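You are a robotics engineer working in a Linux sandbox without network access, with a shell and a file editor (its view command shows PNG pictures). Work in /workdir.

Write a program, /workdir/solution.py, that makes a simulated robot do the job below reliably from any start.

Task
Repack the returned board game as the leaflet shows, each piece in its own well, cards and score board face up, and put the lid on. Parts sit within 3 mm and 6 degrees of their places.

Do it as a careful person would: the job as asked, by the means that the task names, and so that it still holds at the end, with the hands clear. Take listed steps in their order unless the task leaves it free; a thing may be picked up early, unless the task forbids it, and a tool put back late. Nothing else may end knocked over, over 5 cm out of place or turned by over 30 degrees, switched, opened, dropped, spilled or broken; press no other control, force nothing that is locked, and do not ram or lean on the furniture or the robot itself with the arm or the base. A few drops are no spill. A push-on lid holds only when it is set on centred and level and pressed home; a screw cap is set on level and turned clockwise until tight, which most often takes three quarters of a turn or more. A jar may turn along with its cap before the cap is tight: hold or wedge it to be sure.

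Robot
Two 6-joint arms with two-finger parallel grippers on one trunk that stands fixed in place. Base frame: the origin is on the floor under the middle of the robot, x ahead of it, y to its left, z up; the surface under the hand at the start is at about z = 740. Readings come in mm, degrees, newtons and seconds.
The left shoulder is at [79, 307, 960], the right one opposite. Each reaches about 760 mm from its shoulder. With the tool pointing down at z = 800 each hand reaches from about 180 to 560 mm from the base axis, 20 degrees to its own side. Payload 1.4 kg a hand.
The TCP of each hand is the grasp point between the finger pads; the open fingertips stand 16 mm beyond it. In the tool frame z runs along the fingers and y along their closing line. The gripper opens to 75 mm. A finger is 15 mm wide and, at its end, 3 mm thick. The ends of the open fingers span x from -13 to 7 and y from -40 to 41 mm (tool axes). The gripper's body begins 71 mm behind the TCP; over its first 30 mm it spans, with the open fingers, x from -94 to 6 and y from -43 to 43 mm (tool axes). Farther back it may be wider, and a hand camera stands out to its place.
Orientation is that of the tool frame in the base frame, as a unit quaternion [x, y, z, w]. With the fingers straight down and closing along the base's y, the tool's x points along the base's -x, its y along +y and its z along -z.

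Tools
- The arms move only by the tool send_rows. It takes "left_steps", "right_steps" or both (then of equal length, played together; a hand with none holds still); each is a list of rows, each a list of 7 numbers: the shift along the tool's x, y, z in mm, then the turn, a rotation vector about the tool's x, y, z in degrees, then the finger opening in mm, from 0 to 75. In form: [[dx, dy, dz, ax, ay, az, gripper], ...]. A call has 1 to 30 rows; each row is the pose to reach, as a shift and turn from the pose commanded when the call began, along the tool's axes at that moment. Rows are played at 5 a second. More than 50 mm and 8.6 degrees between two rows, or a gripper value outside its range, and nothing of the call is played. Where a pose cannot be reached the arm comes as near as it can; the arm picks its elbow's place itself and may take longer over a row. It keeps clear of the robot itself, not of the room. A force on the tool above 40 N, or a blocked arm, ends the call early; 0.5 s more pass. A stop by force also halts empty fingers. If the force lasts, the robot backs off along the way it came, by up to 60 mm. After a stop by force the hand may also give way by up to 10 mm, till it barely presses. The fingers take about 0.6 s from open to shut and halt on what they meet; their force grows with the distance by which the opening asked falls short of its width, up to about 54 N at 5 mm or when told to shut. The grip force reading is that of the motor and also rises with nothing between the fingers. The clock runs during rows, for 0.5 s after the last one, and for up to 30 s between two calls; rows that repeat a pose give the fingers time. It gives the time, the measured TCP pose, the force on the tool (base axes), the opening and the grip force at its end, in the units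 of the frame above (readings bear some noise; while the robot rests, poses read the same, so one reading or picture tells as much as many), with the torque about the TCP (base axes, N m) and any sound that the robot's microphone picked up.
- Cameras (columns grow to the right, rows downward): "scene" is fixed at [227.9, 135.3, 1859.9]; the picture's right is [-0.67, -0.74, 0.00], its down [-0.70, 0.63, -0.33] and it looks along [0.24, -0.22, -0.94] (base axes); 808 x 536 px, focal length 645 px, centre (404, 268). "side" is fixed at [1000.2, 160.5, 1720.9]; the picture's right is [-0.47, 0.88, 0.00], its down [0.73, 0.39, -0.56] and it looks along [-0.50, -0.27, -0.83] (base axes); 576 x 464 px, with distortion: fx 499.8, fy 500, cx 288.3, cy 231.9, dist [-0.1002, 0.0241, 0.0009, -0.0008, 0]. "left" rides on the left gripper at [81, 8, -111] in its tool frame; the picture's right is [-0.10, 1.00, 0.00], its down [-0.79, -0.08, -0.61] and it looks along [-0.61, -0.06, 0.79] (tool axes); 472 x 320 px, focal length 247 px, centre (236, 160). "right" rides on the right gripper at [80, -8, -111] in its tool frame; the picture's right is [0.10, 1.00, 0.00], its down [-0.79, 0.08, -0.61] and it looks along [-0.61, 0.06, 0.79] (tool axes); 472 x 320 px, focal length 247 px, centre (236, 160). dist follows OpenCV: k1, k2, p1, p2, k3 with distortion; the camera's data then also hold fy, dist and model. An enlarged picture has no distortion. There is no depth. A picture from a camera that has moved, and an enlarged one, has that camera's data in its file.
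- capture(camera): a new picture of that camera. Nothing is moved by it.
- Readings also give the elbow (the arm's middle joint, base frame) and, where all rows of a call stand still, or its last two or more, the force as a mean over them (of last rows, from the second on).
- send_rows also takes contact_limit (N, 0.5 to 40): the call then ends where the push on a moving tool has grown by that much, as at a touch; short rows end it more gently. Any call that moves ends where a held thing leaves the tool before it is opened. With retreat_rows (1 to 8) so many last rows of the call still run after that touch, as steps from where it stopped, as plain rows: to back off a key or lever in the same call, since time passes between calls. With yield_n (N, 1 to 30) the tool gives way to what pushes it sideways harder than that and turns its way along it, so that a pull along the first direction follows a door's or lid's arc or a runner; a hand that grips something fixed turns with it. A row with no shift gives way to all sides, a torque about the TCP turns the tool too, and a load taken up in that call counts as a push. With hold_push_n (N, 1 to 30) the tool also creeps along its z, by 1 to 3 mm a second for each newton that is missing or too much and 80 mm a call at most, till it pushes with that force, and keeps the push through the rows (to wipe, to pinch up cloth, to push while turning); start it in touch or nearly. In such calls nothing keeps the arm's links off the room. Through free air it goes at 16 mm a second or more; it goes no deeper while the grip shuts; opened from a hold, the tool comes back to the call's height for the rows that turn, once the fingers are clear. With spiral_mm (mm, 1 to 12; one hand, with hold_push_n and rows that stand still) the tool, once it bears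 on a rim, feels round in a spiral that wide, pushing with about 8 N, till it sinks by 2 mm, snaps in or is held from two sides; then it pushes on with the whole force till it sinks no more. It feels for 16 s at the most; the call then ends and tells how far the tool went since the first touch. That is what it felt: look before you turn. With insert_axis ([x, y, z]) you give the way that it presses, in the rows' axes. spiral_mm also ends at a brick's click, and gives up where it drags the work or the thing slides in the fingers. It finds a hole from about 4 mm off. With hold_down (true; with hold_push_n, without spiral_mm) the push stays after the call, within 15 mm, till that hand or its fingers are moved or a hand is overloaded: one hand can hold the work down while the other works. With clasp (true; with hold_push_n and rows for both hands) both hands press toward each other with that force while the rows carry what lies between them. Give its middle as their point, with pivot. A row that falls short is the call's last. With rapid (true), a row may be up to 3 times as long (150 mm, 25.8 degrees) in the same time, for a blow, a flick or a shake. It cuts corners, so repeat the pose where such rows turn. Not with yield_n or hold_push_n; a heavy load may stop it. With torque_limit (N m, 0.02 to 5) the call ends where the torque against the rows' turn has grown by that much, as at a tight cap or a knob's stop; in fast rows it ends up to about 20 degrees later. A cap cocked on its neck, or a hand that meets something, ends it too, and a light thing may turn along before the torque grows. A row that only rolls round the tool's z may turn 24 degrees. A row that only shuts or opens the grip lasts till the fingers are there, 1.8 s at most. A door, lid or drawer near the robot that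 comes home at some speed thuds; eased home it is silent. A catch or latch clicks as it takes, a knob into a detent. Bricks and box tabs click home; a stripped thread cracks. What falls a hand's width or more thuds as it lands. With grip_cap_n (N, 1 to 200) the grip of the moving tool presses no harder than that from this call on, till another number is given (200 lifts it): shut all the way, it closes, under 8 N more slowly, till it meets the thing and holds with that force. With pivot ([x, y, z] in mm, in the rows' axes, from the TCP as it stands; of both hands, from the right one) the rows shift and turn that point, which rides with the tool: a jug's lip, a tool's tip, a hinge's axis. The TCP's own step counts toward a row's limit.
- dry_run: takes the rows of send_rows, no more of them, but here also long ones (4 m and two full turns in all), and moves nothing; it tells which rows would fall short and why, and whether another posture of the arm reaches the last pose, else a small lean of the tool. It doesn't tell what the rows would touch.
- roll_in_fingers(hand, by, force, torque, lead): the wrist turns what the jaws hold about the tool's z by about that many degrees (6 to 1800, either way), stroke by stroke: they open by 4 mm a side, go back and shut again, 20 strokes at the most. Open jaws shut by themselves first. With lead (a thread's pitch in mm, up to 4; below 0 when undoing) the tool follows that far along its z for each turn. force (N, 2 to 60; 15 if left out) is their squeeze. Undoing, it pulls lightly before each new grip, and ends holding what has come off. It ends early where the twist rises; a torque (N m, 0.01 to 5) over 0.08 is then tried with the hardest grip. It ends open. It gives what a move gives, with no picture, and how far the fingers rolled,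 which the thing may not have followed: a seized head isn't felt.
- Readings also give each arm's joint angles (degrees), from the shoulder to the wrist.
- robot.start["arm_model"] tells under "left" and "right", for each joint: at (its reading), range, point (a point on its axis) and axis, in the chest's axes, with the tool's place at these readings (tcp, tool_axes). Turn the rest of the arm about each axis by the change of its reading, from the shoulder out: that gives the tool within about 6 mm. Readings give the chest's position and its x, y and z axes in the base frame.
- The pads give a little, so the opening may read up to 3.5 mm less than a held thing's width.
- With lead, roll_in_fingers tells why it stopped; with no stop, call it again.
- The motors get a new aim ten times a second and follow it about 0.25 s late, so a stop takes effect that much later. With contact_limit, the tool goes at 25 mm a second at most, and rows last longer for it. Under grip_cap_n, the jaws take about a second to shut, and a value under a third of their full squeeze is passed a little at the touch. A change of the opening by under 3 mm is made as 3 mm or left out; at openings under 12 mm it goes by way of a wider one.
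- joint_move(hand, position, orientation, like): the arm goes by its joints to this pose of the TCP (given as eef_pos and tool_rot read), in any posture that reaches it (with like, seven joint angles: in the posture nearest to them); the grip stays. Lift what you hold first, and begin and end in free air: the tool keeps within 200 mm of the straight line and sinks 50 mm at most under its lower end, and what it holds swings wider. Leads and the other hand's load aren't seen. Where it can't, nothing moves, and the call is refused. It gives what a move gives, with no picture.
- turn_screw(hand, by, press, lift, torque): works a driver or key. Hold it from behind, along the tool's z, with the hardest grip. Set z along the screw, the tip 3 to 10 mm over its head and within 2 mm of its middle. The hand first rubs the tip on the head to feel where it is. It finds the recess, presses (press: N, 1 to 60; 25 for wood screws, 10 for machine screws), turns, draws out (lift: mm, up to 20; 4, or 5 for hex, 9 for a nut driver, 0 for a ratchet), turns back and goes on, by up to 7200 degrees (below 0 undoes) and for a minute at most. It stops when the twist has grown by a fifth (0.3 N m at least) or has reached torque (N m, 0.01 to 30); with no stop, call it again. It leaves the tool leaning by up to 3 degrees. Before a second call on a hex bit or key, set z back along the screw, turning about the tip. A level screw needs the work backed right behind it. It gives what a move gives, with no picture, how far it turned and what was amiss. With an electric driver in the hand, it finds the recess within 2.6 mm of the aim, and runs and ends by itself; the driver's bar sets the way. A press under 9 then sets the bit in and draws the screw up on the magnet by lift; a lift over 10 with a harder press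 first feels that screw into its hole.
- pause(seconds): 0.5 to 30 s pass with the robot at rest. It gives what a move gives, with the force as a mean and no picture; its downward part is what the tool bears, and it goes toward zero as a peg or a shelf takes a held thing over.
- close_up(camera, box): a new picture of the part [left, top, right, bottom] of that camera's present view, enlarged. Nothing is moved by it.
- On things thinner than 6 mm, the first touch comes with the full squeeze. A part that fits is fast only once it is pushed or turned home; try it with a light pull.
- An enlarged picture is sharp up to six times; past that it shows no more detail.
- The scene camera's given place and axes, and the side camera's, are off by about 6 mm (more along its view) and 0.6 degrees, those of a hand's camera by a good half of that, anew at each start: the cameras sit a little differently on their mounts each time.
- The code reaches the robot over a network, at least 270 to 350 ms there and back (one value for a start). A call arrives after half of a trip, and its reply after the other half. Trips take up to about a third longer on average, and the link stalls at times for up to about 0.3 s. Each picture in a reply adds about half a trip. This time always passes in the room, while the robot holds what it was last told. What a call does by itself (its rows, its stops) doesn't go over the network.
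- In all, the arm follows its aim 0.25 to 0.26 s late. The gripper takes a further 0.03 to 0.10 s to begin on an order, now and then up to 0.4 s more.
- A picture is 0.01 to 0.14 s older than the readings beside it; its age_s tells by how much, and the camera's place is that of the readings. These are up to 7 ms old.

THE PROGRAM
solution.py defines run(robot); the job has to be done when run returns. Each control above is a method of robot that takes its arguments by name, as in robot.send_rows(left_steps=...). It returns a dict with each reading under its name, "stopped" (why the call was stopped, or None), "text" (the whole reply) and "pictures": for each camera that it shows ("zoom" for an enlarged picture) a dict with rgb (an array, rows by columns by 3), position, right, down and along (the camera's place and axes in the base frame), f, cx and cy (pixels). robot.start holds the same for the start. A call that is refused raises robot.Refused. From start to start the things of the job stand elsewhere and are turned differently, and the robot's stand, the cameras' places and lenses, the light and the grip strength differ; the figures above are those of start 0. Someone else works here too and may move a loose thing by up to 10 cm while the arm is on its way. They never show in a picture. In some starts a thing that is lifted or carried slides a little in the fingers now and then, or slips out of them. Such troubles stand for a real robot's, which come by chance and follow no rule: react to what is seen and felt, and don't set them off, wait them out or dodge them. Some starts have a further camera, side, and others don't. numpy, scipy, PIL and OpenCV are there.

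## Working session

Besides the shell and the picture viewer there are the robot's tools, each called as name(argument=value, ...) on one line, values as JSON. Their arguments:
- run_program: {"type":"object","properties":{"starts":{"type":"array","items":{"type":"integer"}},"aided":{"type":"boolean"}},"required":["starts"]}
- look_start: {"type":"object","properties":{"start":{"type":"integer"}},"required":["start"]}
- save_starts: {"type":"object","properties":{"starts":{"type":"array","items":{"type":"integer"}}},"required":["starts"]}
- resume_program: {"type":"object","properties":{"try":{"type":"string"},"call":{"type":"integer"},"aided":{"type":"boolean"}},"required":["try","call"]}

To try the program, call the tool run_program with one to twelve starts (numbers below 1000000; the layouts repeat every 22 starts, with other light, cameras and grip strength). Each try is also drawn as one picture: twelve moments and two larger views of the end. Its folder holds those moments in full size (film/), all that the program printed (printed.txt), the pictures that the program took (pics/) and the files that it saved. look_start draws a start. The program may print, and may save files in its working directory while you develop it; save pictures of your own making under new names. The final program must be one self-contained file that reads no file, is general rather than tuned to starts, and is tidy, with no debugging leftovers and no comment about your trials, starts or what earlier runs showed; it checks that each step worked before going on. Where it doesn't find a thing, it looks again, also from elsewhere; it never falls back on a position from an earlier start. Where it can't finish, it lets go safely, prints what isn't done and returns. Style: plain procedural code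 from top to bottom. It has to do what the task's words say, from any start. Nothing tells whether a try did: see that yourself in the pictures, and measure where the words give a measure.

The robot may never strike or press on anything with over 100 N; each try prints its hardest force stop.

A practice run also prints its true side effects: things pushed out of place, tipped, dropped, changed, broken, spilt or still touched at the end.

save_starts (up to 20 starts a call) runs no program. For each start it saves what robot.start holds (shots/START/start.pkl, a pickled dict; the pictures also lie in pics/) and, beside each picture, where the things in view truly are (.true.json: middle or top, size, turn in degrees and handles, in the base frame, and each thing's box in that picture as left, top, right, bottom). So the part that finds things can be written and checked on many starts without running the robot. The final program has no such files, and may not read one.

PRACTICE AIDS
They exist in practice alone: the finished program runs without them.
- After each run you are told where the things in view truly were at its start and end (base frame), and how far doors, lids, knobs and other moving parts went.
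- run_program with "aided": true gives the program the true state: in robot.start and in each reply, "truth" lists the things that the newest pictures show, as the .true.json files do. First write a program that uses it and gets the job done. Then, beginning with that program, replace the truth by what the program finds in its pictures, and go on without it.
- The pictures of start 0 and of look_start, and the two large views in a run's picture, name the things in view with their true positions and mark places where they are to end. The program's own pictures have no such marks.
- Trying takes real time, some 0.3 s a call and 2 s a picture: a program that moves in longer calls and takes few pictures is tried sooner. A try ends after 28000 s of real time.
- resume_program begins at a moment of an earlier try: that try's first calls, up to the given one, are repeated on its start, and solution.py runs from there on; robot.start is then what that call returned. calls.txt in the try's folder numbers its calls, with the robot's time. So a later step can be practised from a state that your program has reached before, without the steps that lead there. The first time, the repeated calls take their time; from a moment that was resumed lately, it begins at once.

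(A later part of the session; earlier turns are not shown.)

```bash
cd /workdir; cat src/p5_motion.py src/p6_search.py
```

```text
# ---------------------------------------------------------------- keeping clear

TABLE_SOLID = (shift(500, 0, TABLE - 100), np.array([2000.0, 2000, 100]))


def obstacles(w, but=()):
    things = [thing for thing in w.things if not thing.holder and not any(thing is other for other in but)]
    return [TABLE_SOLID] + solids_of(w, things) + ([w.leaflet] if w.leaflet else [])


def gaps(points, solid):
    """How far points lie outside a solid; below 0 inside it."""
    pose, half = solid
    beyond = np.abs((points - pose[:3, 3]) @ pose[:3, :3]) - half
    return norm(np.maximum(beyond, 0), axis=-1) + np.minimum(beyond.max(-1), 0)


def clearance(poses, balls, solids):
    """For each pose, the least gap between the balls that ride on it and the solids."""
    points = carry(poses, balls[:, :3])
    middle = points.reshape(-1, 3).mean(0)
    size = norm(points - middle, axis=-1).max() + 100
    least = np.full(points.shape[:-2], 50.0)
    for solid in solids:
        if gaps(middle, solid) < size:
            least = np.minimum(least, (gaps(points, solid) - balls[:, 3]).min(-1))
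    return least


def footprint(thing, spacing=8.0):
    """Points round the waist of a thing's bounding block, as balls of no size."""
    half, level = thing.size / 2, 10.0 if thing.name == "box" else 0.0
    xs, ys, zs = (np.linspace(-h, h, int(2 * h / spacing) + 2) for h in half)
    if thing.size[2] > thing.size[0]:
        return np.array([(x, y, z, 0) for x in xs[[0, -1]] for y in ys[[0, -1]] for z in zs])
    return np.array([(x, y, level, 0) for x in xs for y in ys if x in xs[[0, -1]] or y in ys[[0, -1]]])


def carried_balls(w, hand):
    """The hand and what it holds."""
    balls = [hand_points(w.arms[hand].width)]
    for thing in w.things:
        if thing.holder == hand:
            waist = footprint(thing, 20)
            corners = np.vstack([waist[:, :3], block(*thing.size)])
            balls.append(np.c_[carry(w.value[thing.name], corners), np.zeros(len(corners))])
    return np.vstack(balls)


# ---------------------------------------------------------------- moving

FRICTION = np.array([0.08, 0.36, 0.2, 0.42, 0.45, 0.45]) * DEG
DROOP = np.array([0, -0.05, -0.06, 0.03, 0, 0]) * DEG


def true_joints(w, hand, tool):
    return joints_for(hand, shift(*shoulder(hand)) @ inv(w.value[hand + " base"]) @ tool)


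def strain(w, hand, tools):
    """How awkward tool poses are for the arm: 0 if easy, inf if out of its reach."""
    joints = true_joints(w, hand, tools) - w.value[hand + " offset"]
    margin = np.nan_to_num(np.minimum(joints - JOINT_LOW, JOINT_HIGH - joints), nan=-1) / DEG
    room = stand_gap(hand, tools)
    cost = (ramp(margin, EASY_MARGIN, 4) ** 2).sum(-1) + ramp(room, 35, 15) ** 2
    return np.where((margin.min(-1) > 4) & (room > 15), cost, np.inf)


def joints_to_command(w, hand, tool):
    """The joint angles to ask for, so that the tool truly comes to a pose."""
    joints = true_joints(w, hand, tool)
    if not np.isfinite(joints).all():
        raise Trouble("a pose is out of the %s hand's reach" % hand)
    return joints - joint_error(w, hand, joints)


def note_reply(w, reply):
    for hand, arm in w.arms.items():
        joints = joints_for(hand, read_pose(reply, hand))
        note_joints(w, hand, joints if np.isfinite(joints).all() else arm.joints)
        arm.width, arm.force = reply[hand + "_gripper_width"], np.array(reply[hand + "_wrist_force"])


def play(w, paths, **options):
    """Leads one hand, or both together, through lists of joint angles."""
    if any(((np.array(path) < JOINT_LOW - 8 * DEG * (np.arange(6) == 2)) | (np.array(path) > JOINT_HIGH)).any()
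           or not np.isfinite(path).all() for path in paths.values()):
        raise Trouble("a way leads out of reach")
    for first in range(0, len(next(iter(paths.values()))), 30):
        rows = {}
        for hand, path in paths.items():
            arm = w.arms[hand]
            poses = [tool_at(hand, joints) for joints in path[first:first + 30]]
            rows[hand + "_steps"] = [(as_step(inv(arm.command) @ pose) / spread(1, 1)).tolist() + [arm.opening]
                                     for pose in poses]
            arm.planned, arm.parked = poses[-1], False
        try:
            reply = w.robot.send_rows(**rows, **options)
        except w.robot.Refused as refusal:
            raise Trouble("a move was refused: %s" % refusal)
        note_reply(w, reply)
        reason = reply["stopped"] or next((key for key in reply if "out of reach" in key), None)
        for hand in paths:
            w.arms[hand].command = read_pose(reply, hand) if reason else w.arms[hand].planned
        dbg_play(w, paths, reply)  #DBG
        if reason:
            raise Trouble("a move ended early: %s" % reason)


def commanded_joints(w, hand):
    joints = joints_for(hand, w.arms[hand].command)
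    return joints if np.isfinite(joints).all() else w.arms[hand].joints


def joint_way(hand, start, end, back=0.0):
    """Joint angles from start to end that ease in and out, with the shoulder drawn back on the way."""
    bow = np.array([0, -back, 0, 0, 0, 0])
    count = 1
    while True:
        share = np.linspace(0, 1, count + 1)[:, None]
        share = 0.5 * share + 0.25 * (1 - np.cos(np.pi * share))
        way = start + (end - start) * share + bow * np.sin(np.pi * share)
        poses = np.array([tool_at(hand, joints) for joints in way])
        steps = np.array([as_step(step) for step in inv(poses[:-1]) @ poses[1:]])
        excess = max(norm(steps[:, :3], axis=1).max() / 45, norm(steps[:, 3:], axis=1).max() / (8.2 * DEG))
        if excess <= 1:
            return list(way[1:]), poses[1:]
        count = max(count + 1, int(count * excess))


def swing(w, hand, joints, hold=2):
    """Goes to joint angles through free air."""
    balls, solids = carried_balls(w, hand), obstacles(w)
    ways = []
    for back in np.array([0, 4, 8, 14, 22, 32]) * DEG:
        way, poses = joint_way(hand, commanded_joints(w, hand), joints, back)
        poses = np.array([w.arms[hand].command] + list(poses))
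        spare = min(gap.min() - min(30, gap[0] - 3, gap[-1] - 3)
                    for gap in (clearance(poses, balls, solids), stand_gap(hand, poses)))
        ways.append((spare - 20 * back, way))
        if spare >= 0:
            break
    else:
        way = max(ways, key=lambda pair: pair[0])[1]
    play(w, {hand: way + way[-1:] * hold})


def travel(w, hand, tool, hold=2):
    swing(w, hand, joints_to_command(w, hand, tool), hold)


def slide(w, hand, tool, mm=15.0, hold=1):
    """Goes in a straight line to a pose."""
    start = commanded_joints(w, hand)
    start = w.value[hand + " base"] @ shift(*-shoulder(hand)) @ tool_at(hand, start + joint_error(w, hand, start))
    way = [joints_to_command(w, hand, pose) for pose in between(start, tool, mm, 5)]
    play(w, {hand: way + way[-1:] * hold})


def lead(w, ways, hold=1, loaded=False):
    """Takes hands from where they truly are through poses, asking each joint for as much more as friction holds back.

    Loaded hands also keep the push that they have.
    """
    paths = {}
    for hand, way in ways.items():
        arm = w.arms[hand]
        moves = true_joints(w, hand, np.array(way)) - true_joints(w, hand, tool_pose(w, hand))
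        going = np.clip((moves - np.vstack([np.zeros((4, 6)), moves])[:len(way)]) / (0.06 * DEG), -1, 1)
        extra = going * FRICTION + (1 - np.abs(going)) * arm.extra * loaded
        path = list((commanded_joints(w, hand) - arm.extra if loaded else arm.joints + DROOP) + moves + extra)
        paths[hand], arm.extra = path + path[-1:] * hold, extra[-1]
    play(w, paths)


def correction(now, goal, degrees):
    """The move that takes one pose to another, less the turns about the base axes that are too small to make."""
    spin = Rotation.from_matrix(goal[:3, :3] @ now[:3, :3].T).as_rotvec()
    spin *= np.abs(spin) > np.asarray(degrees) * DEG
    return as_pose(np.r_[goal[:3, 3], spin]) @ shift(*-now[:3, 3])


def close_in(w, hand, rider, goal, mm, degrees, tries=3, pace=4.0):
    """Steers a frame that rides on the tool to a goal, till the readings put it within mm on each axis."""
    for _ in range(tries):
        tool = tool_pose(w, hand)
        move = correction(tool @ rider, goal, degrees)
        if (np.abs((goal - tool @ rider)[:3, 3]) < mm).all() and np.allclose(move[:3, :3], np.eye(3)):
            return
        lead(w, {hand: between(tool, move @ tool, pace, 2)})


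def set_fingers(w, hand, opening, hold=1, **options):
    w.arms[hand].opening = float(np.clip(opening, 0, 75))
    play(w, {hand: [commanded_joints(w, hand)] * (1 + hold)}, **options)


def rise(w, hand, height=95.0):
    """Lifts the hand until all that it carries is that high above the table, or as far as it reaches."""
    tool, balls = tool_pose(w, hand), carried_balls(w, hand)
    lack = TABLE + height - (carry(tool, balls[:, :3])[:, 2] - balls[:, 3]).min()
    for lift in np.arange(lack, 0, -10):
        for target in (raised(tool, lift), shift(-0.3 * lift, 0, lift) @ tool):
            if np.isfinite(strain(w, hand, target)):
                return slide(w, hand, target, 22, 0)


def park(w, hand):
    """Swings an arm out of the way and out of the scene camera's view."""
    arm, pose = w.arms[hand], tool_at(hand, PARKED)
    if arm.parked:
        return
    if w.overview:
        rise(w, hand)
        swing(w, hand, PARKED, 0)
    try:
        note_reply(w, w.robot.joint_move(hand=hand, position=pose[:3, 3].tolist(),
                                         orientation=Rotation.from_matrix(pose[:3, :3]).as_quat().tolist()))
        arm.command = pose
    except w.robot.Refused:
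        swing(w, hand, PARKED)
    arm.parked = True


def viewpoints(w, hand, point, distances, leans=(0,), margin=35):
    """Tool poses from which the hand's camera sees a point, with their costs."""
    mount, away = w.value[hand], point - shoulder(hand)
    bearings = np.arctan2(away[1], away[0]) + np.arange(-90, 91, 15) * DEG
    tilts = np.array([-25, -12, 0, 12, 25, 38])
    axes = (turn(Z, bearings)[:, None, None] @ turn(Y, -tilts * DEG)[:, None] @ turn(X, np.array(leans) * DEG)
            @ DOWN).reshape(-1, 4, 4)
    tools = np.concatenate([shift(*point) @ axes @ shift(*-carry(mount, [(0, -0.17 * d, d)])[0]) for d in distances])
    cost = strain(w, hand, tools) + (1 + (tools @ mount)[:, 2, 2]) * 2
    tools, cost = tools[np.isfinite(cost)], cost[np.isfinite(cost)]
    if len(tools):
        solids = obstacles(w)
        free = clearance(tools, carried_balls(w, hand)[::3], solids) > margin
        free &= ~blocked((tools @ mount)[:, :3, 3], point, [s for s in solids if gaps(point, s) > 1])
        tools, cost = tools[free], cost[free]
    return tools, cost


def go_and_see(w, hand, point, distances, like=None):
    """Takes the hand's camera to where it sees a point, if possible in a posture like a given one."""
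    tools, cost = viewpoints(w, hand, point, distances)
    if not len(tools):
        return False
    like = w.arms[hand].joints if like is None else true_joints(w, hand, like)
    rise(w, hand, 60)
    travel(w, hand, tools[np.argmin(cost + norm(true_joints(w, hand, tools) - like, axis=1))], 3)
    return True


# ---------------------------------------------------------------- finding the things

WORK_MIDDLE, WORK_HALF = np.array([490.0, 0]), np.array([370.0, 640])
LOOKOUTS = (("left", 560, 280), ("left", 330, 330), ("right", 600, -330), ("right", 330, -300),
            ("left", 420, 20), ("right", 640, -20), ("left", 700, 420))


def lying_ways(thing, rest, place, fineness, coarsest=15 * DEG):
    """Poses of a thing at rest at a place, turned every way that makes a difference."""
    upright = rest[2, 2] > 0.99
    if upright and thing.round:
        return on_table(*place[:2]) @ rest[None]
    span = 2 * np.pi / (len(thing.turns) if upright else len(thing.turns) // len(EVERY_WAY))
    step = min(fineness / thing.size.max(), coarsest)
    return on_table(*place[:2]) @ turn(Z, around(int(span / step), span)) @ rest


def is_taken(w, place):
    """Whether a thing that has been found already stands at a place."""
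    return any(gaps(np.r_[place[:2], pose[2, 3]], (pose, half)) < 4
               for pose, half in solids_of(w, [thing for thing in w.things if not thing.holder]))


def best_match(w, view, thing, rest, near, reach):
    """The score and the pose of a thing at rest within reach of a pose."""
    if thing.size.max() > 100:
        poses = shift(*near[:3, 3]) @ turn(Z, np.arange(-8, 9, 2) * DEG) @ shift(*-near[:3, 3]) @ near
    else:
        poses = lying_ways(thing, rest, near[:3, 3], 6)
    return match(w, view, thing, poses, reach)[0]


def rest_of(thing, pose):
    """The way of lying on the table that is most like a pose."""
    return min(thing.rests, key=lambda rest: abs(abs(rest[2, 2]) - abs(pose[2, 2])))


def settle_on(w, view, thing, pose):
    """Takes a thing to lie at a matched pose and fits its edges; the box is tried both ways round."""
    if thing is w.box:
        shares = []
        for way in pose @ turn(Z, around(2)):
            suppose(w, thing, way, flat_spread(6, 3))
            shares.append(fit(w, view, thing, reach=5, need=2))
        pose = pose @ turn(Z, np.pi * np.argmax(shares))
    suppose(w, thing, pose, flat_spread(20, 10))
    share = fit(w, view, thing, reach=4 if thing.size.max() > 100 else 2.5, need=0.3)
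    if share < 0.3:
        suppose(w, thing, pose, flat_spread(5, 4))
    return share


def search(w, view, wanted):
    """Looks for things all over a picture, and takes a closer look at each likely place."""
    hints = [(score, thing, rest, pose) for thing in wanted for rest in thing.rests
             for score, pose in match(w, view, thing, lying_ways(thing, rest, WORK_MIDDLE, 20), WORK_HALF, from_above=True)
             if score > 0.25]
    hints.sort(key=lambda hint: -hint[0] - hint[1].size.max() / 500)
    tried = []
    for _, thing, _, pose in hints:
        place = pose[:3, 3]
        if thing.found or is_taken(w, place) or any(thing is other and norm(place - at) < 12 for other, at in tried):
            continue
        rivals = [(other, rest, near) for _, other, rest, near in hints if not other.found
                  and norm(near[:2, 3] - place[:2]) < 12 and (other.size.max() > 100) == (thing.size.max() > 100)]
        tried += [(other, place) for other, _, _ in rivals]
        close = take_close_view(w, view.camera, carry(pose, block(*thing.size)), 30)
        (score, pose), winner = max(((best_match(w, close, other, rest, near, 14), other) for other, rest, near in rivals),
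                                    key=lambda result: result[0][0])
        dbg("search", view.camera, thing.name, place, "->", winner.name, round(score, 2), [(o.name, round(best_match(w, close, o, r, n, 14)[0], 2)) for o, r, n in rivals])  #DBG
        if score > (0.4 if winner.size.max() > 100 else 0.56) and not is_taken(w, pose[:3, 3]):
            settle_on(w, close, winner, pose)


def table_colours(w, points):
    """The colours that the last overview shows at points of the table, and whether it shows them."""
    pixels = project(w.overview, carry(inv(w.value["scene"]), np.c_[points, np.full(len(points), TABLE)]))
    return sample(w.overview, pixels[None])[0], in_sight(w.overview, pixels, [], 1)


def find_leaflet(w):
    """Marks off the leaflet's stand: the large pale patch at the far side of the table."""
    grid = np.stack(np.meshgrid(np.arange(620, 900, 5.0), np.arange(-560, 560, 5.0), indexing="ij"), -1)
    rgb, seen = table_colours(w, grid.reshape(-1, 2))
    paper = (likeness(w.overview, rgb, "grey") > 0.5) & seen
    for pose, half in solids_of(w, w.things):
        paper &= gaps(np.c_[grid.reshape(-1, 2), np.full(len(rgb), pose[2, 3])], (pose, half)) > 8
    paper = cv2.morphologyEx(paper.reshape(grid.shape[:2]).astype(np.uint8), cv2.MORPH_OPEN, np.ones((2, 2), np.uint8))
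    count, labels, stats, _ = cv2.connectedComponentsWithStats(paper)
    w.leaflet = shift(870, 0, TABLE + 150), np.array([150.0, 400, 150])
    if count > 1 and stats[1:, cv2.CC_STAT_AREA].max() > 300:
        sheet = labels == 1 + stats[1:, cv2.CC_STAT_AREA].argmax()
        front = grid[sheet.argmax(0), np.arange(sheet.shape[1])][sheet.any(0)]
        slants = np.tan(np.arange(-25, 26) * DEG)
        slant = slants[np.argmin([np.mean(x - x.min()) for x in front[:, 0] - slants[:, None] * front[:, 1]])]
        axes = turn(Z, -np.arctan(slant))
        local = front @ axes[:2, :2]
        edge = np.percentile(local[:, 0], 20)
        low, high = local[local[:, 0] < edge + 40, 1].min(), local[local[:, 0] < edge + 40, 1].max()
        w.leaflet = axes @ shift(edge + 146, (low + high) / 2, TABLE + 150), np.array([150, (high - low) / 2 + 8, 150])


def still_there(w, thing):
    """Whether the overview shows something other than mat where a thing should lie."""
    pose, view = pose_of(w, thing), w.overview
    top = thing.parts[0][0]
    outline = project(view, carry(inv(w.value["scene"]) @ pose, top))
    outline = outline[hull(outline)[0]]
    inside = np.vstack([outline.mean(0) + share * (outline - outline.mean(0)) for share in (0.3, 0.55, 0.8)])
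    if not in_sight(view, inside, [], 1).all():
        return True
    mat = (likeness(view, sample(view, inside[None]), "mat") * in_sight(view, inside, hand_outlines(w, view), 4)).mean()
    dbg("  there", thing.name, round(float(mat), 2)) if mat > 0.42 or (mat > 0.15 and thing.size.max() > 100) else None  #DBG
    return mat < (0.25 if thing.size.max() > 100 else 0.55)


def survey(w):
    """Parks the arms, checks that the loose things are where they were, and looks for those that are not."""
    for hand in HANDS:
        park(w, hand)
    w.overview = take_view(w, "scene")
    loose = [thing for thing in w.things if not thing.packed]
    for thing in loose:
        thing.found = thing.found and still_there(w, thing)
    search(w, w.overview, [thing for thing in loose if not thing.found])
    if w.leaflet is None:
        find_leaflet(w)
    if not w.calibrated and w.box.found:
        calibrate(w)
    for hand, x, y in LOOKOUTS:
        if all(thing.found for thing in loose):
            break
        park(w, other_hand(hand))
        if go_and_see(w, hand, np.array([x, y, TABLE]), (400, 460)):
            search(w, take_view(w, hand), [thing for thing in loose if not thing.found])
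    follow_box(w)


def other_hand(hand):
    return "left" if hand == "right" else "right"


def follow_box(w):
    """Keeps the packed pieces with the box."""
    for piece in w.pieces:
        if piece.packed:
            suppose(w, piece, pose_of(w, w.box) @ piece.seat, spread(1, 2))


# ---------------------------------------------------------------- measuring the robot's own errors

def calibrate(w):
    """Looks at the box from several postures of each arm, and at the fingertips."""
    views = []
    for hand in HANDS:
        middle = pose_of(w, w.box)[:3, 3] + (0, 0, 30)
        tools, cost = viewpoints(w, hand, middle, (270, 330, 400), (-18, 0, 18), 48)
        if not len(tools):
            continue
        joints = true_joints(w, hand, tools) * (2, 1, 1, 1, 1.5, 0.6)
        chosen = [int(np.argmin(cost))]
        while len(chosen) < 6:
            chosen.append(int(np.argmax(norm(joints[:, None] - joints[chosen], axis=2).min(1) - 0.4 * cost)))
        for k in chosen[:1] + sorted(chosen[1:], key=lambda k: joints[k, 5]):
            travel(w, hand, tools[k], 3)
            view = take_view(w, hand)
            score, start = best_match(w, view, w.box, np.eye(4), pose_of(w, w.box), 45)
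            if score > 0.2 and fit(w, view, w.box, start, 7, 0.6) >= 0.6:
                views.append((view, w.arms[hand].lead))
        park(w, hand)
    if len(views) < 4:
        w.box.found = False
        raise Trouble("the hands do not see the box where it was")
    # The first fits began far from the truth, so the same pictures are weighed once more.
    known = {thing.name: pose_of(w, thing) for thing in w.things if thing.found}
    w.cov = w.first_cov.copy()
    for thing in w.things:
        if thing.found:
            suppose(w, thing, known[thing.name], flat_spread(10, 3))
    for view, lead in views:
        note_joints(w, view.camera, view.joints)
        w.arms[view.camera].lead = lead
        fit(w, view, w.box, reach=5, need=0.6)
    for hand in HANDS:
        note_joints(w, hand, PARKED)
        measure_fingers(w, hand)
    fit(w, view_of(w, "scene", w.box, 20), w.box, reach=6, need=0.6)
    w.calibrated = True


def measure_fingers(w, hand):
    """Finds where the camera sits on the hand, from the fingertips in its pictures."""
    for y in (300, 200, 400):
        travel(w, hand, on_table(330, y * HANDS[hand]) @ shift(z=170) @ DOWN)
        shares = []
        for opening in (70, 30):
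            set_fingers(w, hand, opening, 3)
            pieces = hand_pieces(w.arms[hand].width + 0.2)
            tips = new_thing(None, (40, 40, 40), list(zip(pieces, ("dark", "dark", None, None))), holder=hand)
            view = take_close_view(w, hand, carry(tool_pose(w, hand), np.vstack(pieces[:2])), 8)
            shares.append(fit(w, view, tips, reach=9, need=0.7))
        if min(shares) >= 0.7:
            break
    park(w, hand)
```

```bash
cd /workdir; cat src/p7_plan.py src/p8_pieces.py src/pz_run.py
```

```text
# ---------------------------------------------------------------- planning grips

REACH_IN = np.array([0.0, 12, 30, 52, 75])
OPEN_TO_GRIP, OPEN_TO_RELEASE = 14.0, 6.0
SPOTS = np.array([(x, y) for x in range(250, 540, 40) for y in range(-400, 401, 40)], float)


def approach(tools, distances, upright=False):
    """For each tool pose, poses on the way to it: from straight above, or else half along the fingers."""
    back = np.array([0, 0, 1.0]) - (0 if upright else 1) * tools[..., :3, 2]
    ways = np.repeat(tools[..., None, :, :], len(distances), -3)
    ways[..., :3, 3] += (back / norm(back, axis=-1, keepdims=True))[..., None, :] * np.array(distances)[:, None]
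    return ways


def best_way(w, hand, ways, opening, near, far, extra=0.0, slack=0.0):
    """The least cost among ways of the tool, and that way's index.

    The hand may pass close by the near solids, and should keep well clear of the far ones.
    A plan that is under way is given some mm of slack.
    """
    costs = strain(w, hand, ways).max(1) + 2 * (1 + ways[:, 0, 2, 2]) + extra
    balls, best = hand_points(min(opening, 75)), (np.inf, 0)
    for k in np.argsort(costs):
        if costs[k] >= best[0]:
            break
        gap = clearance(ways[k], balls, far).min()
        if gap > 3 - slack and clearance(ways[k], balls, near).min() > 1 - slack:
            best = min(best, (costs[k] + 2 * ramp(gap, 18, 3) ** 2, k))
    return best


def way_to_thing(w, hand, thing, pose, grip, like=None, slack=0.0):
    """The cost of a grip on a thing at rest at a pose, and the best way round to take it."""
    poses = pose @ thing.turns
    tools = poses @ grip[0]
    near = [TABLE_SOLID, (pose, thing.size / 2 - 1)]
    far = obstacles(w, [thing])[1:]
    if w.box.found and gaps(pose[:3, 3], (pose_of(w, w.box), w.box.size / 2 + (0, 0, 50))) < 0:
        near, far = near + far, []
    extra = 0 if like is None else np.nan_to_num(norm(true_joints(w, hand, tools) - like, axis=1))
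    cost, k = best_way(w, hand, approach(tools, REACH_IN), grip[1] + OPEN_TO_GRIP, near, far, extra, slack)
    return cost, poses[k]


def way_to_seat(w, hand, piece, grip, box, slack=0.0):
    """The cost of putting a piece into a box with a grip, and the pose in the box at which to let it go."""
    seats, opening = piece.seat @ piece.turns, grip[1] + OPEN_TO_RELEASE
    balls = hand_points(opening)
    drops = np.maximum(0, INSERT_TOP + 2 - (carry(seats @ grip[0], balls[:, :3])[..., 2] - balls[:, 3]).min(1))
    seats[:, 2, 3] += drops
    tools = box @ seats @ grip[0]
    upright = -tools[:, 2, 2]
    fits = (upright > np.cos((26 + 4 * slack) * DEG)) & (extent(piece, piece.seat)[0][2] + drops < piece.rim - 2.5)
    extra = np.where(fits, 12 * (1 - upright), np.inf)
    packed = [other for other in w.pieces if other.packed]
    near = [(box @ shift(*middle), half) for middle, half in w.box.solids]
    near += [(box @ other.seat, other.size / 2) for other in packed]
    far = obstacles(w, packed + [piece, w.box]) if norm((box - pose_of(w, w.box))[:3]) < 5 else []
    cost, k = best_way(w, hand, approach(tools, REACH_IN[:4], True), opening, near, far, extra, slack)
    return cost, seats[k]


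def possible(options):
    """The options that can be done, cheapest first; each begins with its cost."""
    return sorted((option for option in options if np.isfinite(option[0])), key=lambda option: option[0])


def ways_in(w, piece, box):
    return possible((way_to_seat(w, hand, piece, grip, box)[0], hand, grip) for hand in HANDS for grip in piece.grips)


def direct_plan(w, piece, pose, entries):
    """The cost, the hand and the grip with which a piece best goes from a pose into its well."""
    best = (np.inf, None, None)
    for cost, hand, grip in entries:
        if cost < best[0]:
            best = min(best, (cost + way_to_thing(w, hand, piece, pose, grip)[0], hand, grip), key=lambda plan: plan[0])
    return best


def free_spots(w, thing, keep_clear=()):
    """Places on the mat with room for a thing, each with a cost that grows as the room shrinks."""
    points = np.c_[SPOTS, np.full(len(SPOTS), TABLE + 8)]
    solids = obstacles(w, [thing])[1:] + list(keep_clear)
    room = np.min([gaps(points, solid) for solid in solids], 0) - thing.size.max() / 2
    cost = np.where(room > 18, 2 * ramp(room, 70, 18) ** 2, np.inf) + norm(SPOTS - pose_of(w, thing)[:2, 3], axis=1) / 600
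    return possible(zip(cost, SPOTS))


def resting_plans(w, piece, hand, grip, rest, keep_clear=()):
    """Where a hand could put a piece down with a grip: the cost and the pose, for the best few places."""
    spots = [(cost + abs(norm(spot - shoulder(hand)[:2]) - 360) / 120, spot) for cost, spot in free_spots(w, piece, keep_clear)]
    return possible((cost + way[0], way[1]) for cost, spot in possible(spots)[:6]
                    for pose in lying_ways(piece, rest, spot, 0.5 * piece.size.max(), 45 * DEG)
                    for way in [way_to_thing(w, hand, piece, pose, grip)])


def staging_plan(w, piece, entries, keep_clear=()):
    """The cost, the hand, the grip and the pose for setting a piece down where it is easily put into its well."""
    pose = pose_of(w, piece)
    picks = possible((way_to_thing(w, hand, piece, pose, grip)[0], hand, grip) for hand in HANDS for grip in piece.grips)
    best = (np.inf, None, None, None)
    for first, hand, grip in picks:
        for rest in piece.rests:
            upended = abs(abs(rest[2, 2]) - abs(piece.seat[2, 2])) > 0.5
            if first + 8 * upended >= best[0]:
                continue
            for second, place in resting_plans(w, piece, hand, grip, rest, keep_clear)[:10]:
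                if first + second + 8 * upended < best[0]:
                    third = 8 if upended else min(direct_plan(w, piece, place, entries)[0], 8)
                    best = min(best, (first + second + third, hand, grip, place), key=lambda plan: plan[0])
    return best


# ---------------------------------------------------------------- keeping things in sight

def find_again(w, view, thing, reach):
    """Matches and fits a thing that lies about where it was; tells whether it is there."""
    pose = pose_of(w, thing)
    if pose[2, 3] < TABLE + rest_of(thing, pose)[2, 3] + 4:
        score, start = best_match(w, view, thing, rest_of(thing, pose), pose, reach)
        start, doubt = nearest_turn(thing, start, pose), flat_spread(2, 3)
    else:
        (score, start), doubt = match(w, view, thing, [pose], reach, ground="any")[0], spread(2, 3)
    moved = as_step(inv(pose) @ start) / spread(10, 10)
    dbg("  again", thing.name, round(score, 2), moved * 10)  #DBG
    if score < 0.2:
        return False
    if np.abs(moved).max() > 1:
        suppose(w, thing, start, 4 * doubt)
    loosen(w, thing, doubt)
    return fit(w, view, thing, start, 6 if thing.size.max() > 100 else 3.5, 0.55) >= 0.55


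def follow(w, view, thing, need=0.55):
    """Fits a thing that should be where it was, but may have been pushed or have slid in the fingers."""
    if fit(w, view, thing, need=need, surprise=5) >= need:
        return True
    pose = pose_of(w, thing)
    loosen(w, thing, flat_spread(4, 2) if thing is w.box else spread((3, 0.5 if thing.holder else 3, 3), (2, 8, 2)))
    if fit(w, view, thing, reach=5, need=need) >= need:
        return True
    if thing is w.box or not thing.holder:
        return find_again(w, view, thing, 30)
    loosen(w, thing, spread((6, 1, 6), (5, 20, 5)))
    return fit(w, view, thing, match(w, view, thing, [pose], 18, facing=True, ground="any")[0][1], 5, need) >= need


def see(w, hand, thing, margin=8.0):
    if not follow(w, view_of(w, hand, thing, margin), thing):
        thing.found = bool(thing.holder)
        raise Trouble("the %s is not where it was" % thing.name)
    if thing is w.box:
        follow_box(w)


def locate(w, hand, thing):
    """Makes sure that nothing has been moved, and finds a thing exactly from the hand above it."""
    w.overview = take_view(w, "scene")
    gone = [other for other in w.things if other.found and not other.packed and not still_there(w, other)]
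    if gone or not find_again(w, view_of(w, hand, thing, 24), thing, 22):
        for other in gone or [thing]:
            other.found = False
        raise Trouble("the %s is not where it was" % (gone or [thing])[0].name)


# ---------------------------------------------------------------- handling the pieces

GRIP_FORCE = 25
SLACK = 2.5
CARRY_HEIGHT = BOX_TOP + 14


def take_over(w, hand):
    park(w, other_hand(hand))
    rise(w, hand)


def pick_up(w, hand, piece, grip):
    take_over(w, hand)
    w.arms[hand].opening = min(grip[1] + OPEN_TO_GRIP, 75)
    tool = way_to_thing(w, hand, piece, pose_of(w, piece), grip)[1] @ grip[0]
    travel(w, hand, approach(tool, REACH_IN)[-1])
    locate(w, hand, piece)
    cost, pose = way_to_thing(w, hand, piece, pose_of(w, piece), grip, true_joints(w, hand, tool), SLACK)
    if not np.isfinite(cost):
        raise Trouble("the %s cannot be gripped as planned" % piece.name)
    way_round = inv(pose_of(w, piece)) @ pose
    above = extent(piece, pose)[1][2] + 4 - carry(pose @ grip[0], [(0, 0, 16)])[0, 2]
    for distance, mm in ((min(above / 0.88, 40), 2.0), (0, 1.5), (0, 1.2)):
        goal = approach(pose_of(w, piece) @ way_round @ grip[0], [distance])[0]
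        close_in(w, hand, shift(*PAD), goal @ shift(*PAD), mm, 1.5, pace=8 if distance else 4)
        if mm > 1.2:
            see(w, hand, piece)
    # The shutting fingers push the piece to their middle and turn it square with their pads.
    held = inv(tool_pose(w, hand)) @ pose_of(w, piece) @ way_round
    off = as_step(shift(*-PAD) @ held @ grip[0] @ shift(*PAD))
    dbg("  grip error", off / spread(1, 1))  #DBG
    held = shift(*PAD) @ as_pose(off * (1, 0, 1, 0, 1, 0)) @ shift(*-PAD) @ inv(grip[0])
    set_fingers(w, hand, 0, 3, grip_cap_n=GRIP_FORCE)
    dbg("  width", w.arms[hand].width, grip[1])  #DBG
    if abs(w.arms[hand].width - grip[1] + 1) > 4.5:
        piece.found = False
        raise Trouble("the fingers missed the %s" % piece.name)
    suppose(w, piece, tool_pose(w, hand) @ held, spread((1, 0.35, 1), (1, 2, 0.7)), hand)
    piece.width = grip[1]
    slide(w, hand, approach(tool_pose(w, hand), [22])[0], 6, 0)
    rise(w, hand, CARRY_HEIGHT)
    see_held(w, hand, piece)


def see_held(w, hand, piece):
    if w.arms[hand].width < piece.width / 2:
        raise Trouble("the %s has slipped out of the fingers" % piece.name)
    loosen(w, piece, spread((0.3, 0.1, 0.3), (0.2, 1, 0.2)))
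    see(w, hand, piece)


def release(w, hand, piece, rest, doubt):
    """Opens the fingers a little, and draws the hand back from a piece that should come to rest at a pose."""
    set_fingers(w, hand, piece.width + OPEN_TO_RELEASE, 2)
    suppose(w, piece, rest, doubt)
    tool = tool_pose(w, hand)
    lead(w, {hand: between(tool, approach(tool, [38])[0], 6, 2)})


def put_down(w, hand, piece, place):
    """Sets a piece that is held down on the mat."""
    tool = place @ inv(w.value[piece.name])
    travel(w, hand, approach(tool, [CARRY_HEIGHT])[0])
    see_held(w, hand, piece)
    goal = approach(place @ inv(w.value[piece.name]), [7])[0] @ w.value[piece.name]
    close_in(w, hand, w.value[piece.name], goal, 1.5, 1.5, pace=8)
    touch_down(w, hand, piece)
    release(w, hand, piece, shift(*(pose_of(w, piece) - place)[:2, 3]) @ place, flat_spread(3, 4))
    piece.found = find_again(w, view_of(w, hand, piece, 24), piece, 22)


def touch_down(w, hand, piece):
    """Lowers the hand till the piece that it holds stands on the mat."""
    drop = extent(piece, pose_of(w, piece))[0][2] - TABLE + 2.5
    for _ in range(3):
        start = tool_pose(w, hand)
        lead(w, {hand: between(start, raised(start, -drop), 2, 2)})
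        dbg("  touch", drop, (start - tool_pose(w, hand))[2, 3], w.arms[hand].force)  #DBG
        if (start - tool_pose(w, hand))[2, 3] < drop - 1.5:
            return
        drop = 3.5


def misfit(w, piece):
    """How far a piece lies from its seat, along and about the axes of the box."""
    pose = inv(pose_of(w, w.box)) @ pose_of(w, piece)
    seat = nearest_turn(piece, piece.seat, pose)
    if piece.round:
        spin = np.cross(seat[:3, 2], pose[:3, 2])
    else:
        spin = Rotation.from_matrix(pose[:3, :3] @ seat[:3, :3].T).as_rotvec()
    return (pose - seat)[:3, 3], spin / DEG


def check_seat(w, hand, piece):
    """Looks whether a piece lies in its well."""
    see(w, hand, w.box)
    view = view_of(w, hand, piece, 14)
    fit(w, view, w.box, need=0.5, surprise=5)
    seat = nearest_turn(piece, piece.seat, inv(pose_of(w, w.box)) @ pose_of(w, piece))
    suppose(w, piece, pose_of(w, w.box) @ seat, spread((1, 1, 0.7), (1, 1, 2)))
    piece.found = fit(w, view, piece, reach=3, need=0.6) >= 0.6
    offset, spin = misfit(w, piece)
    piece.packed = piece.found and np.abs(offset).max() < 2.5 and np.abs(spin[:2]).max() < 4
    dbg("SEAT", piece.name, piece.packed, offset, spin)  #DBG
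    return piece.packed


def insert(w, hand, piece):
    """Lowers a piece that is held into its well, watching both, and lets it go there."""
    cost, free = way_to_seat(w, hand, piece, (inv(w.value[piece.name]), piece.width), pose_of(w, w.box), SLACK)
    if not np.isfinite(cost):
        raise Trouble("the %s is not held so that it can go into its well" % piece.name)
    low, high = extent(piece, free)
    depth = piece.rim - low[2]
    turns = np.array([2, 2, np.degrees(1 / (high - low)[:2].max())]).clip(0.4)

    def steer(height, aside=(0, 0), mm=0.0, tries=1, pace=1.5):
        goal = pose_of(w, w.box) @ shift(*aside, depth + height) @ free
        close_in(w, hand, w.value[piece.name], goal, mm, turns, tries, pace)

    def look():
        """Where the piece is against the mouth of its well."""
        view = view_of(w, hand, piece, 22)
        loosen(w, piece, spread((0.2, 0.1, 0.2), (0.2, 1, 0.2)))
        if not (follow(w, view, piece) and follow(w, view, w.box, 0.45)):
            raise Trouble("the %s or the box is lost from sight" % piece.name)
        dbg("  look", as_step(inv(free) @ inv(pose_of(w, w.box)) @ pose_of(w, piece))[3:] / DEG, (inv(pose_of(w, w.box)) @ pose_of(w, piece) - free)[:3, 3] - (0, 0, depth), w.arms[hand].force)  #DBG
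        return (inv(pose_of(w, w.box)) @ pose_of(w, piece) - free)[:3, 3] - (0, 0, depth)

    travel(w, hand, raised(pose_of(w, w.box) @ free, CARRY_HEIGHT - low[2]) @ inv(w.value[piece.name]))
    see_held(w, hand, piece)
    see(w, hand, w.box)
    steer(9, mm=2.0, tries=2, pace=8)
    see(w, hand, w.box)
    see_held(w, hand, piece)
    toward = (inv(pose_of(w, w.box)) @ tool_pose(w, hand))[:2, 0]
    for aside in np.array([0, 0, 1.0, -1.0, 0, 2.0, -2.0])[:, None] * toward:
        for _ in range(3):
            steer(2.5, aside, (0.7, 0.7, 1.2), 3, 3)
            if np.abs(look()[:2] - aside).max() < 0.9:
                break
        for height in (-1, -5):
            steer(max(height, -depth - 1), aside)
        if look()[2] < -2.8:
            break
    else:
        raise Trouble("the %s does not go into its well" % piece.name)
    for _ in range(2):
        steer(-depth - 1, aside, (3, 3, 2.2), 1, 2)
    look()  #DBG
    release(w, hand, piece, pose_of(w, piece), spread(2, 4))
    if not check_seat(w, hand, piece):
        raise Trouble("the %s has not settled in its well" % piece.name)


def set_aside(w, piece, entries, keep_clear=(), limit=np.inf):
    """Moves a piece to a better place on the mat, if one is found at a cost under the limit."""
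    cost, hand, grip, place = staging_plan(w, piece, entries, keep_clear)
    dbg("STAGE", piece.name, round(cost, 1), hand, None if place is None else place[:3, 3])  #DBG
    if cost < limit:
        pick_up(w, hand, piece, grip)
        put_down(w, hand, piece, place)
    return cost < limit


def make_room(w, piece, keep_clear=()):
    """Moves the nearest neighbour away from a piece that cannot be gripped."""
    place = pose_of(w, piece)[:3, 3]
    others = possible((gaps(place, solids_of(w, [other])[0]), other) for other in w.pieces
                      if other is not piece and not other.packed)
    for distance, other in others:
        if distance < 190 and set_aside(w, other, [], list(keep_clear) + [(shift(*place), np.full(3, 190.0))]):
            return
    raise Trouble("no hand can grip the %s" % piece.name)


def pack(w, piece):
    """Takes a piece one step towards its well."""
    entries = ways_in(w, piece, pose_of(w, w.box))
    cost, hand, grip = direct_plan(w, piece, pose_of(w, piece), entries)
    dbg("PACK", piece.name, round(cost, 1), hand, grip and np.degrees(np.arccos(-(piece.seat @ grip[0])[2, 2])).round())  #DBG
    if cost > 3 and set_aside(w, piece, entries, limit=cost - 1):
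        return
    if not np.isfinite(cost):
        return make_room(w, piece)
    pick_up(w, hand, piece, grip)
    insert(w, hand, piece)


# ---------------------------------------------------------------- the job

def let_go(w):
    """Puts down whatever the hands hold."""
    if w.clasped:
        unclasp_lid(w)
        w.lid.found = False
    for hand, arm in w.arms.items():
        for piece in w.pieces:
            if piece.holder == hand:
                pose = pose_of(w, piece)
                suppose(w, piece, pose, spread(5, 5))
                piece.found = False
        if arm.opening == 0:
            set_fingers(w, hand, arm.width + 12, 2)


def next_step(w):
    """Does the first thing that is still to do."""
    missing = [thing.name for thing in w.things if not thing.found]
    if missing:
        raise Trouble("not found: " + ", ".join(missing))
    if not box_is_placed(w):
        w.box.tries += 1
        return place_box(w)
    for piece in w.pieces:
        if not piece.packed:
            piece.tries += 1
            return pack(w, piece)
    w.lid.tries += 1
    close_box(w)


def run(robot):
    robot = _Count(robot)  #DBG
    w = new_world(robot)
    troubles, look_round = 0, True
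    look_round = dbg_load(w)  #DBG
    while not w.lid.packed and troubles < 6 and max(thing.tries for thing in w.things) < 12:
        try:
            if look_round:
                let_go(w)
                survey(w)
                dbg_state(w)  #DBG
            look_round = False
            dbg_save(w)  #DBG
            next_step(w)
        except Trouble as trouble:
            print("Trouble: %s." % trouble)
            dbg("TROUBLE", trouble)  #DBG
            troubles, look_round = troubles + 1, True
    let_go(w)
    for hand in HANDS:
        park(w, hand)
    left = [thing.name for thing in w.pieces + [w.lid] if not thing.packed]
    print("Not done: %s." % ", ".join(left) if left else "The game is packed and its lid is on.")
```

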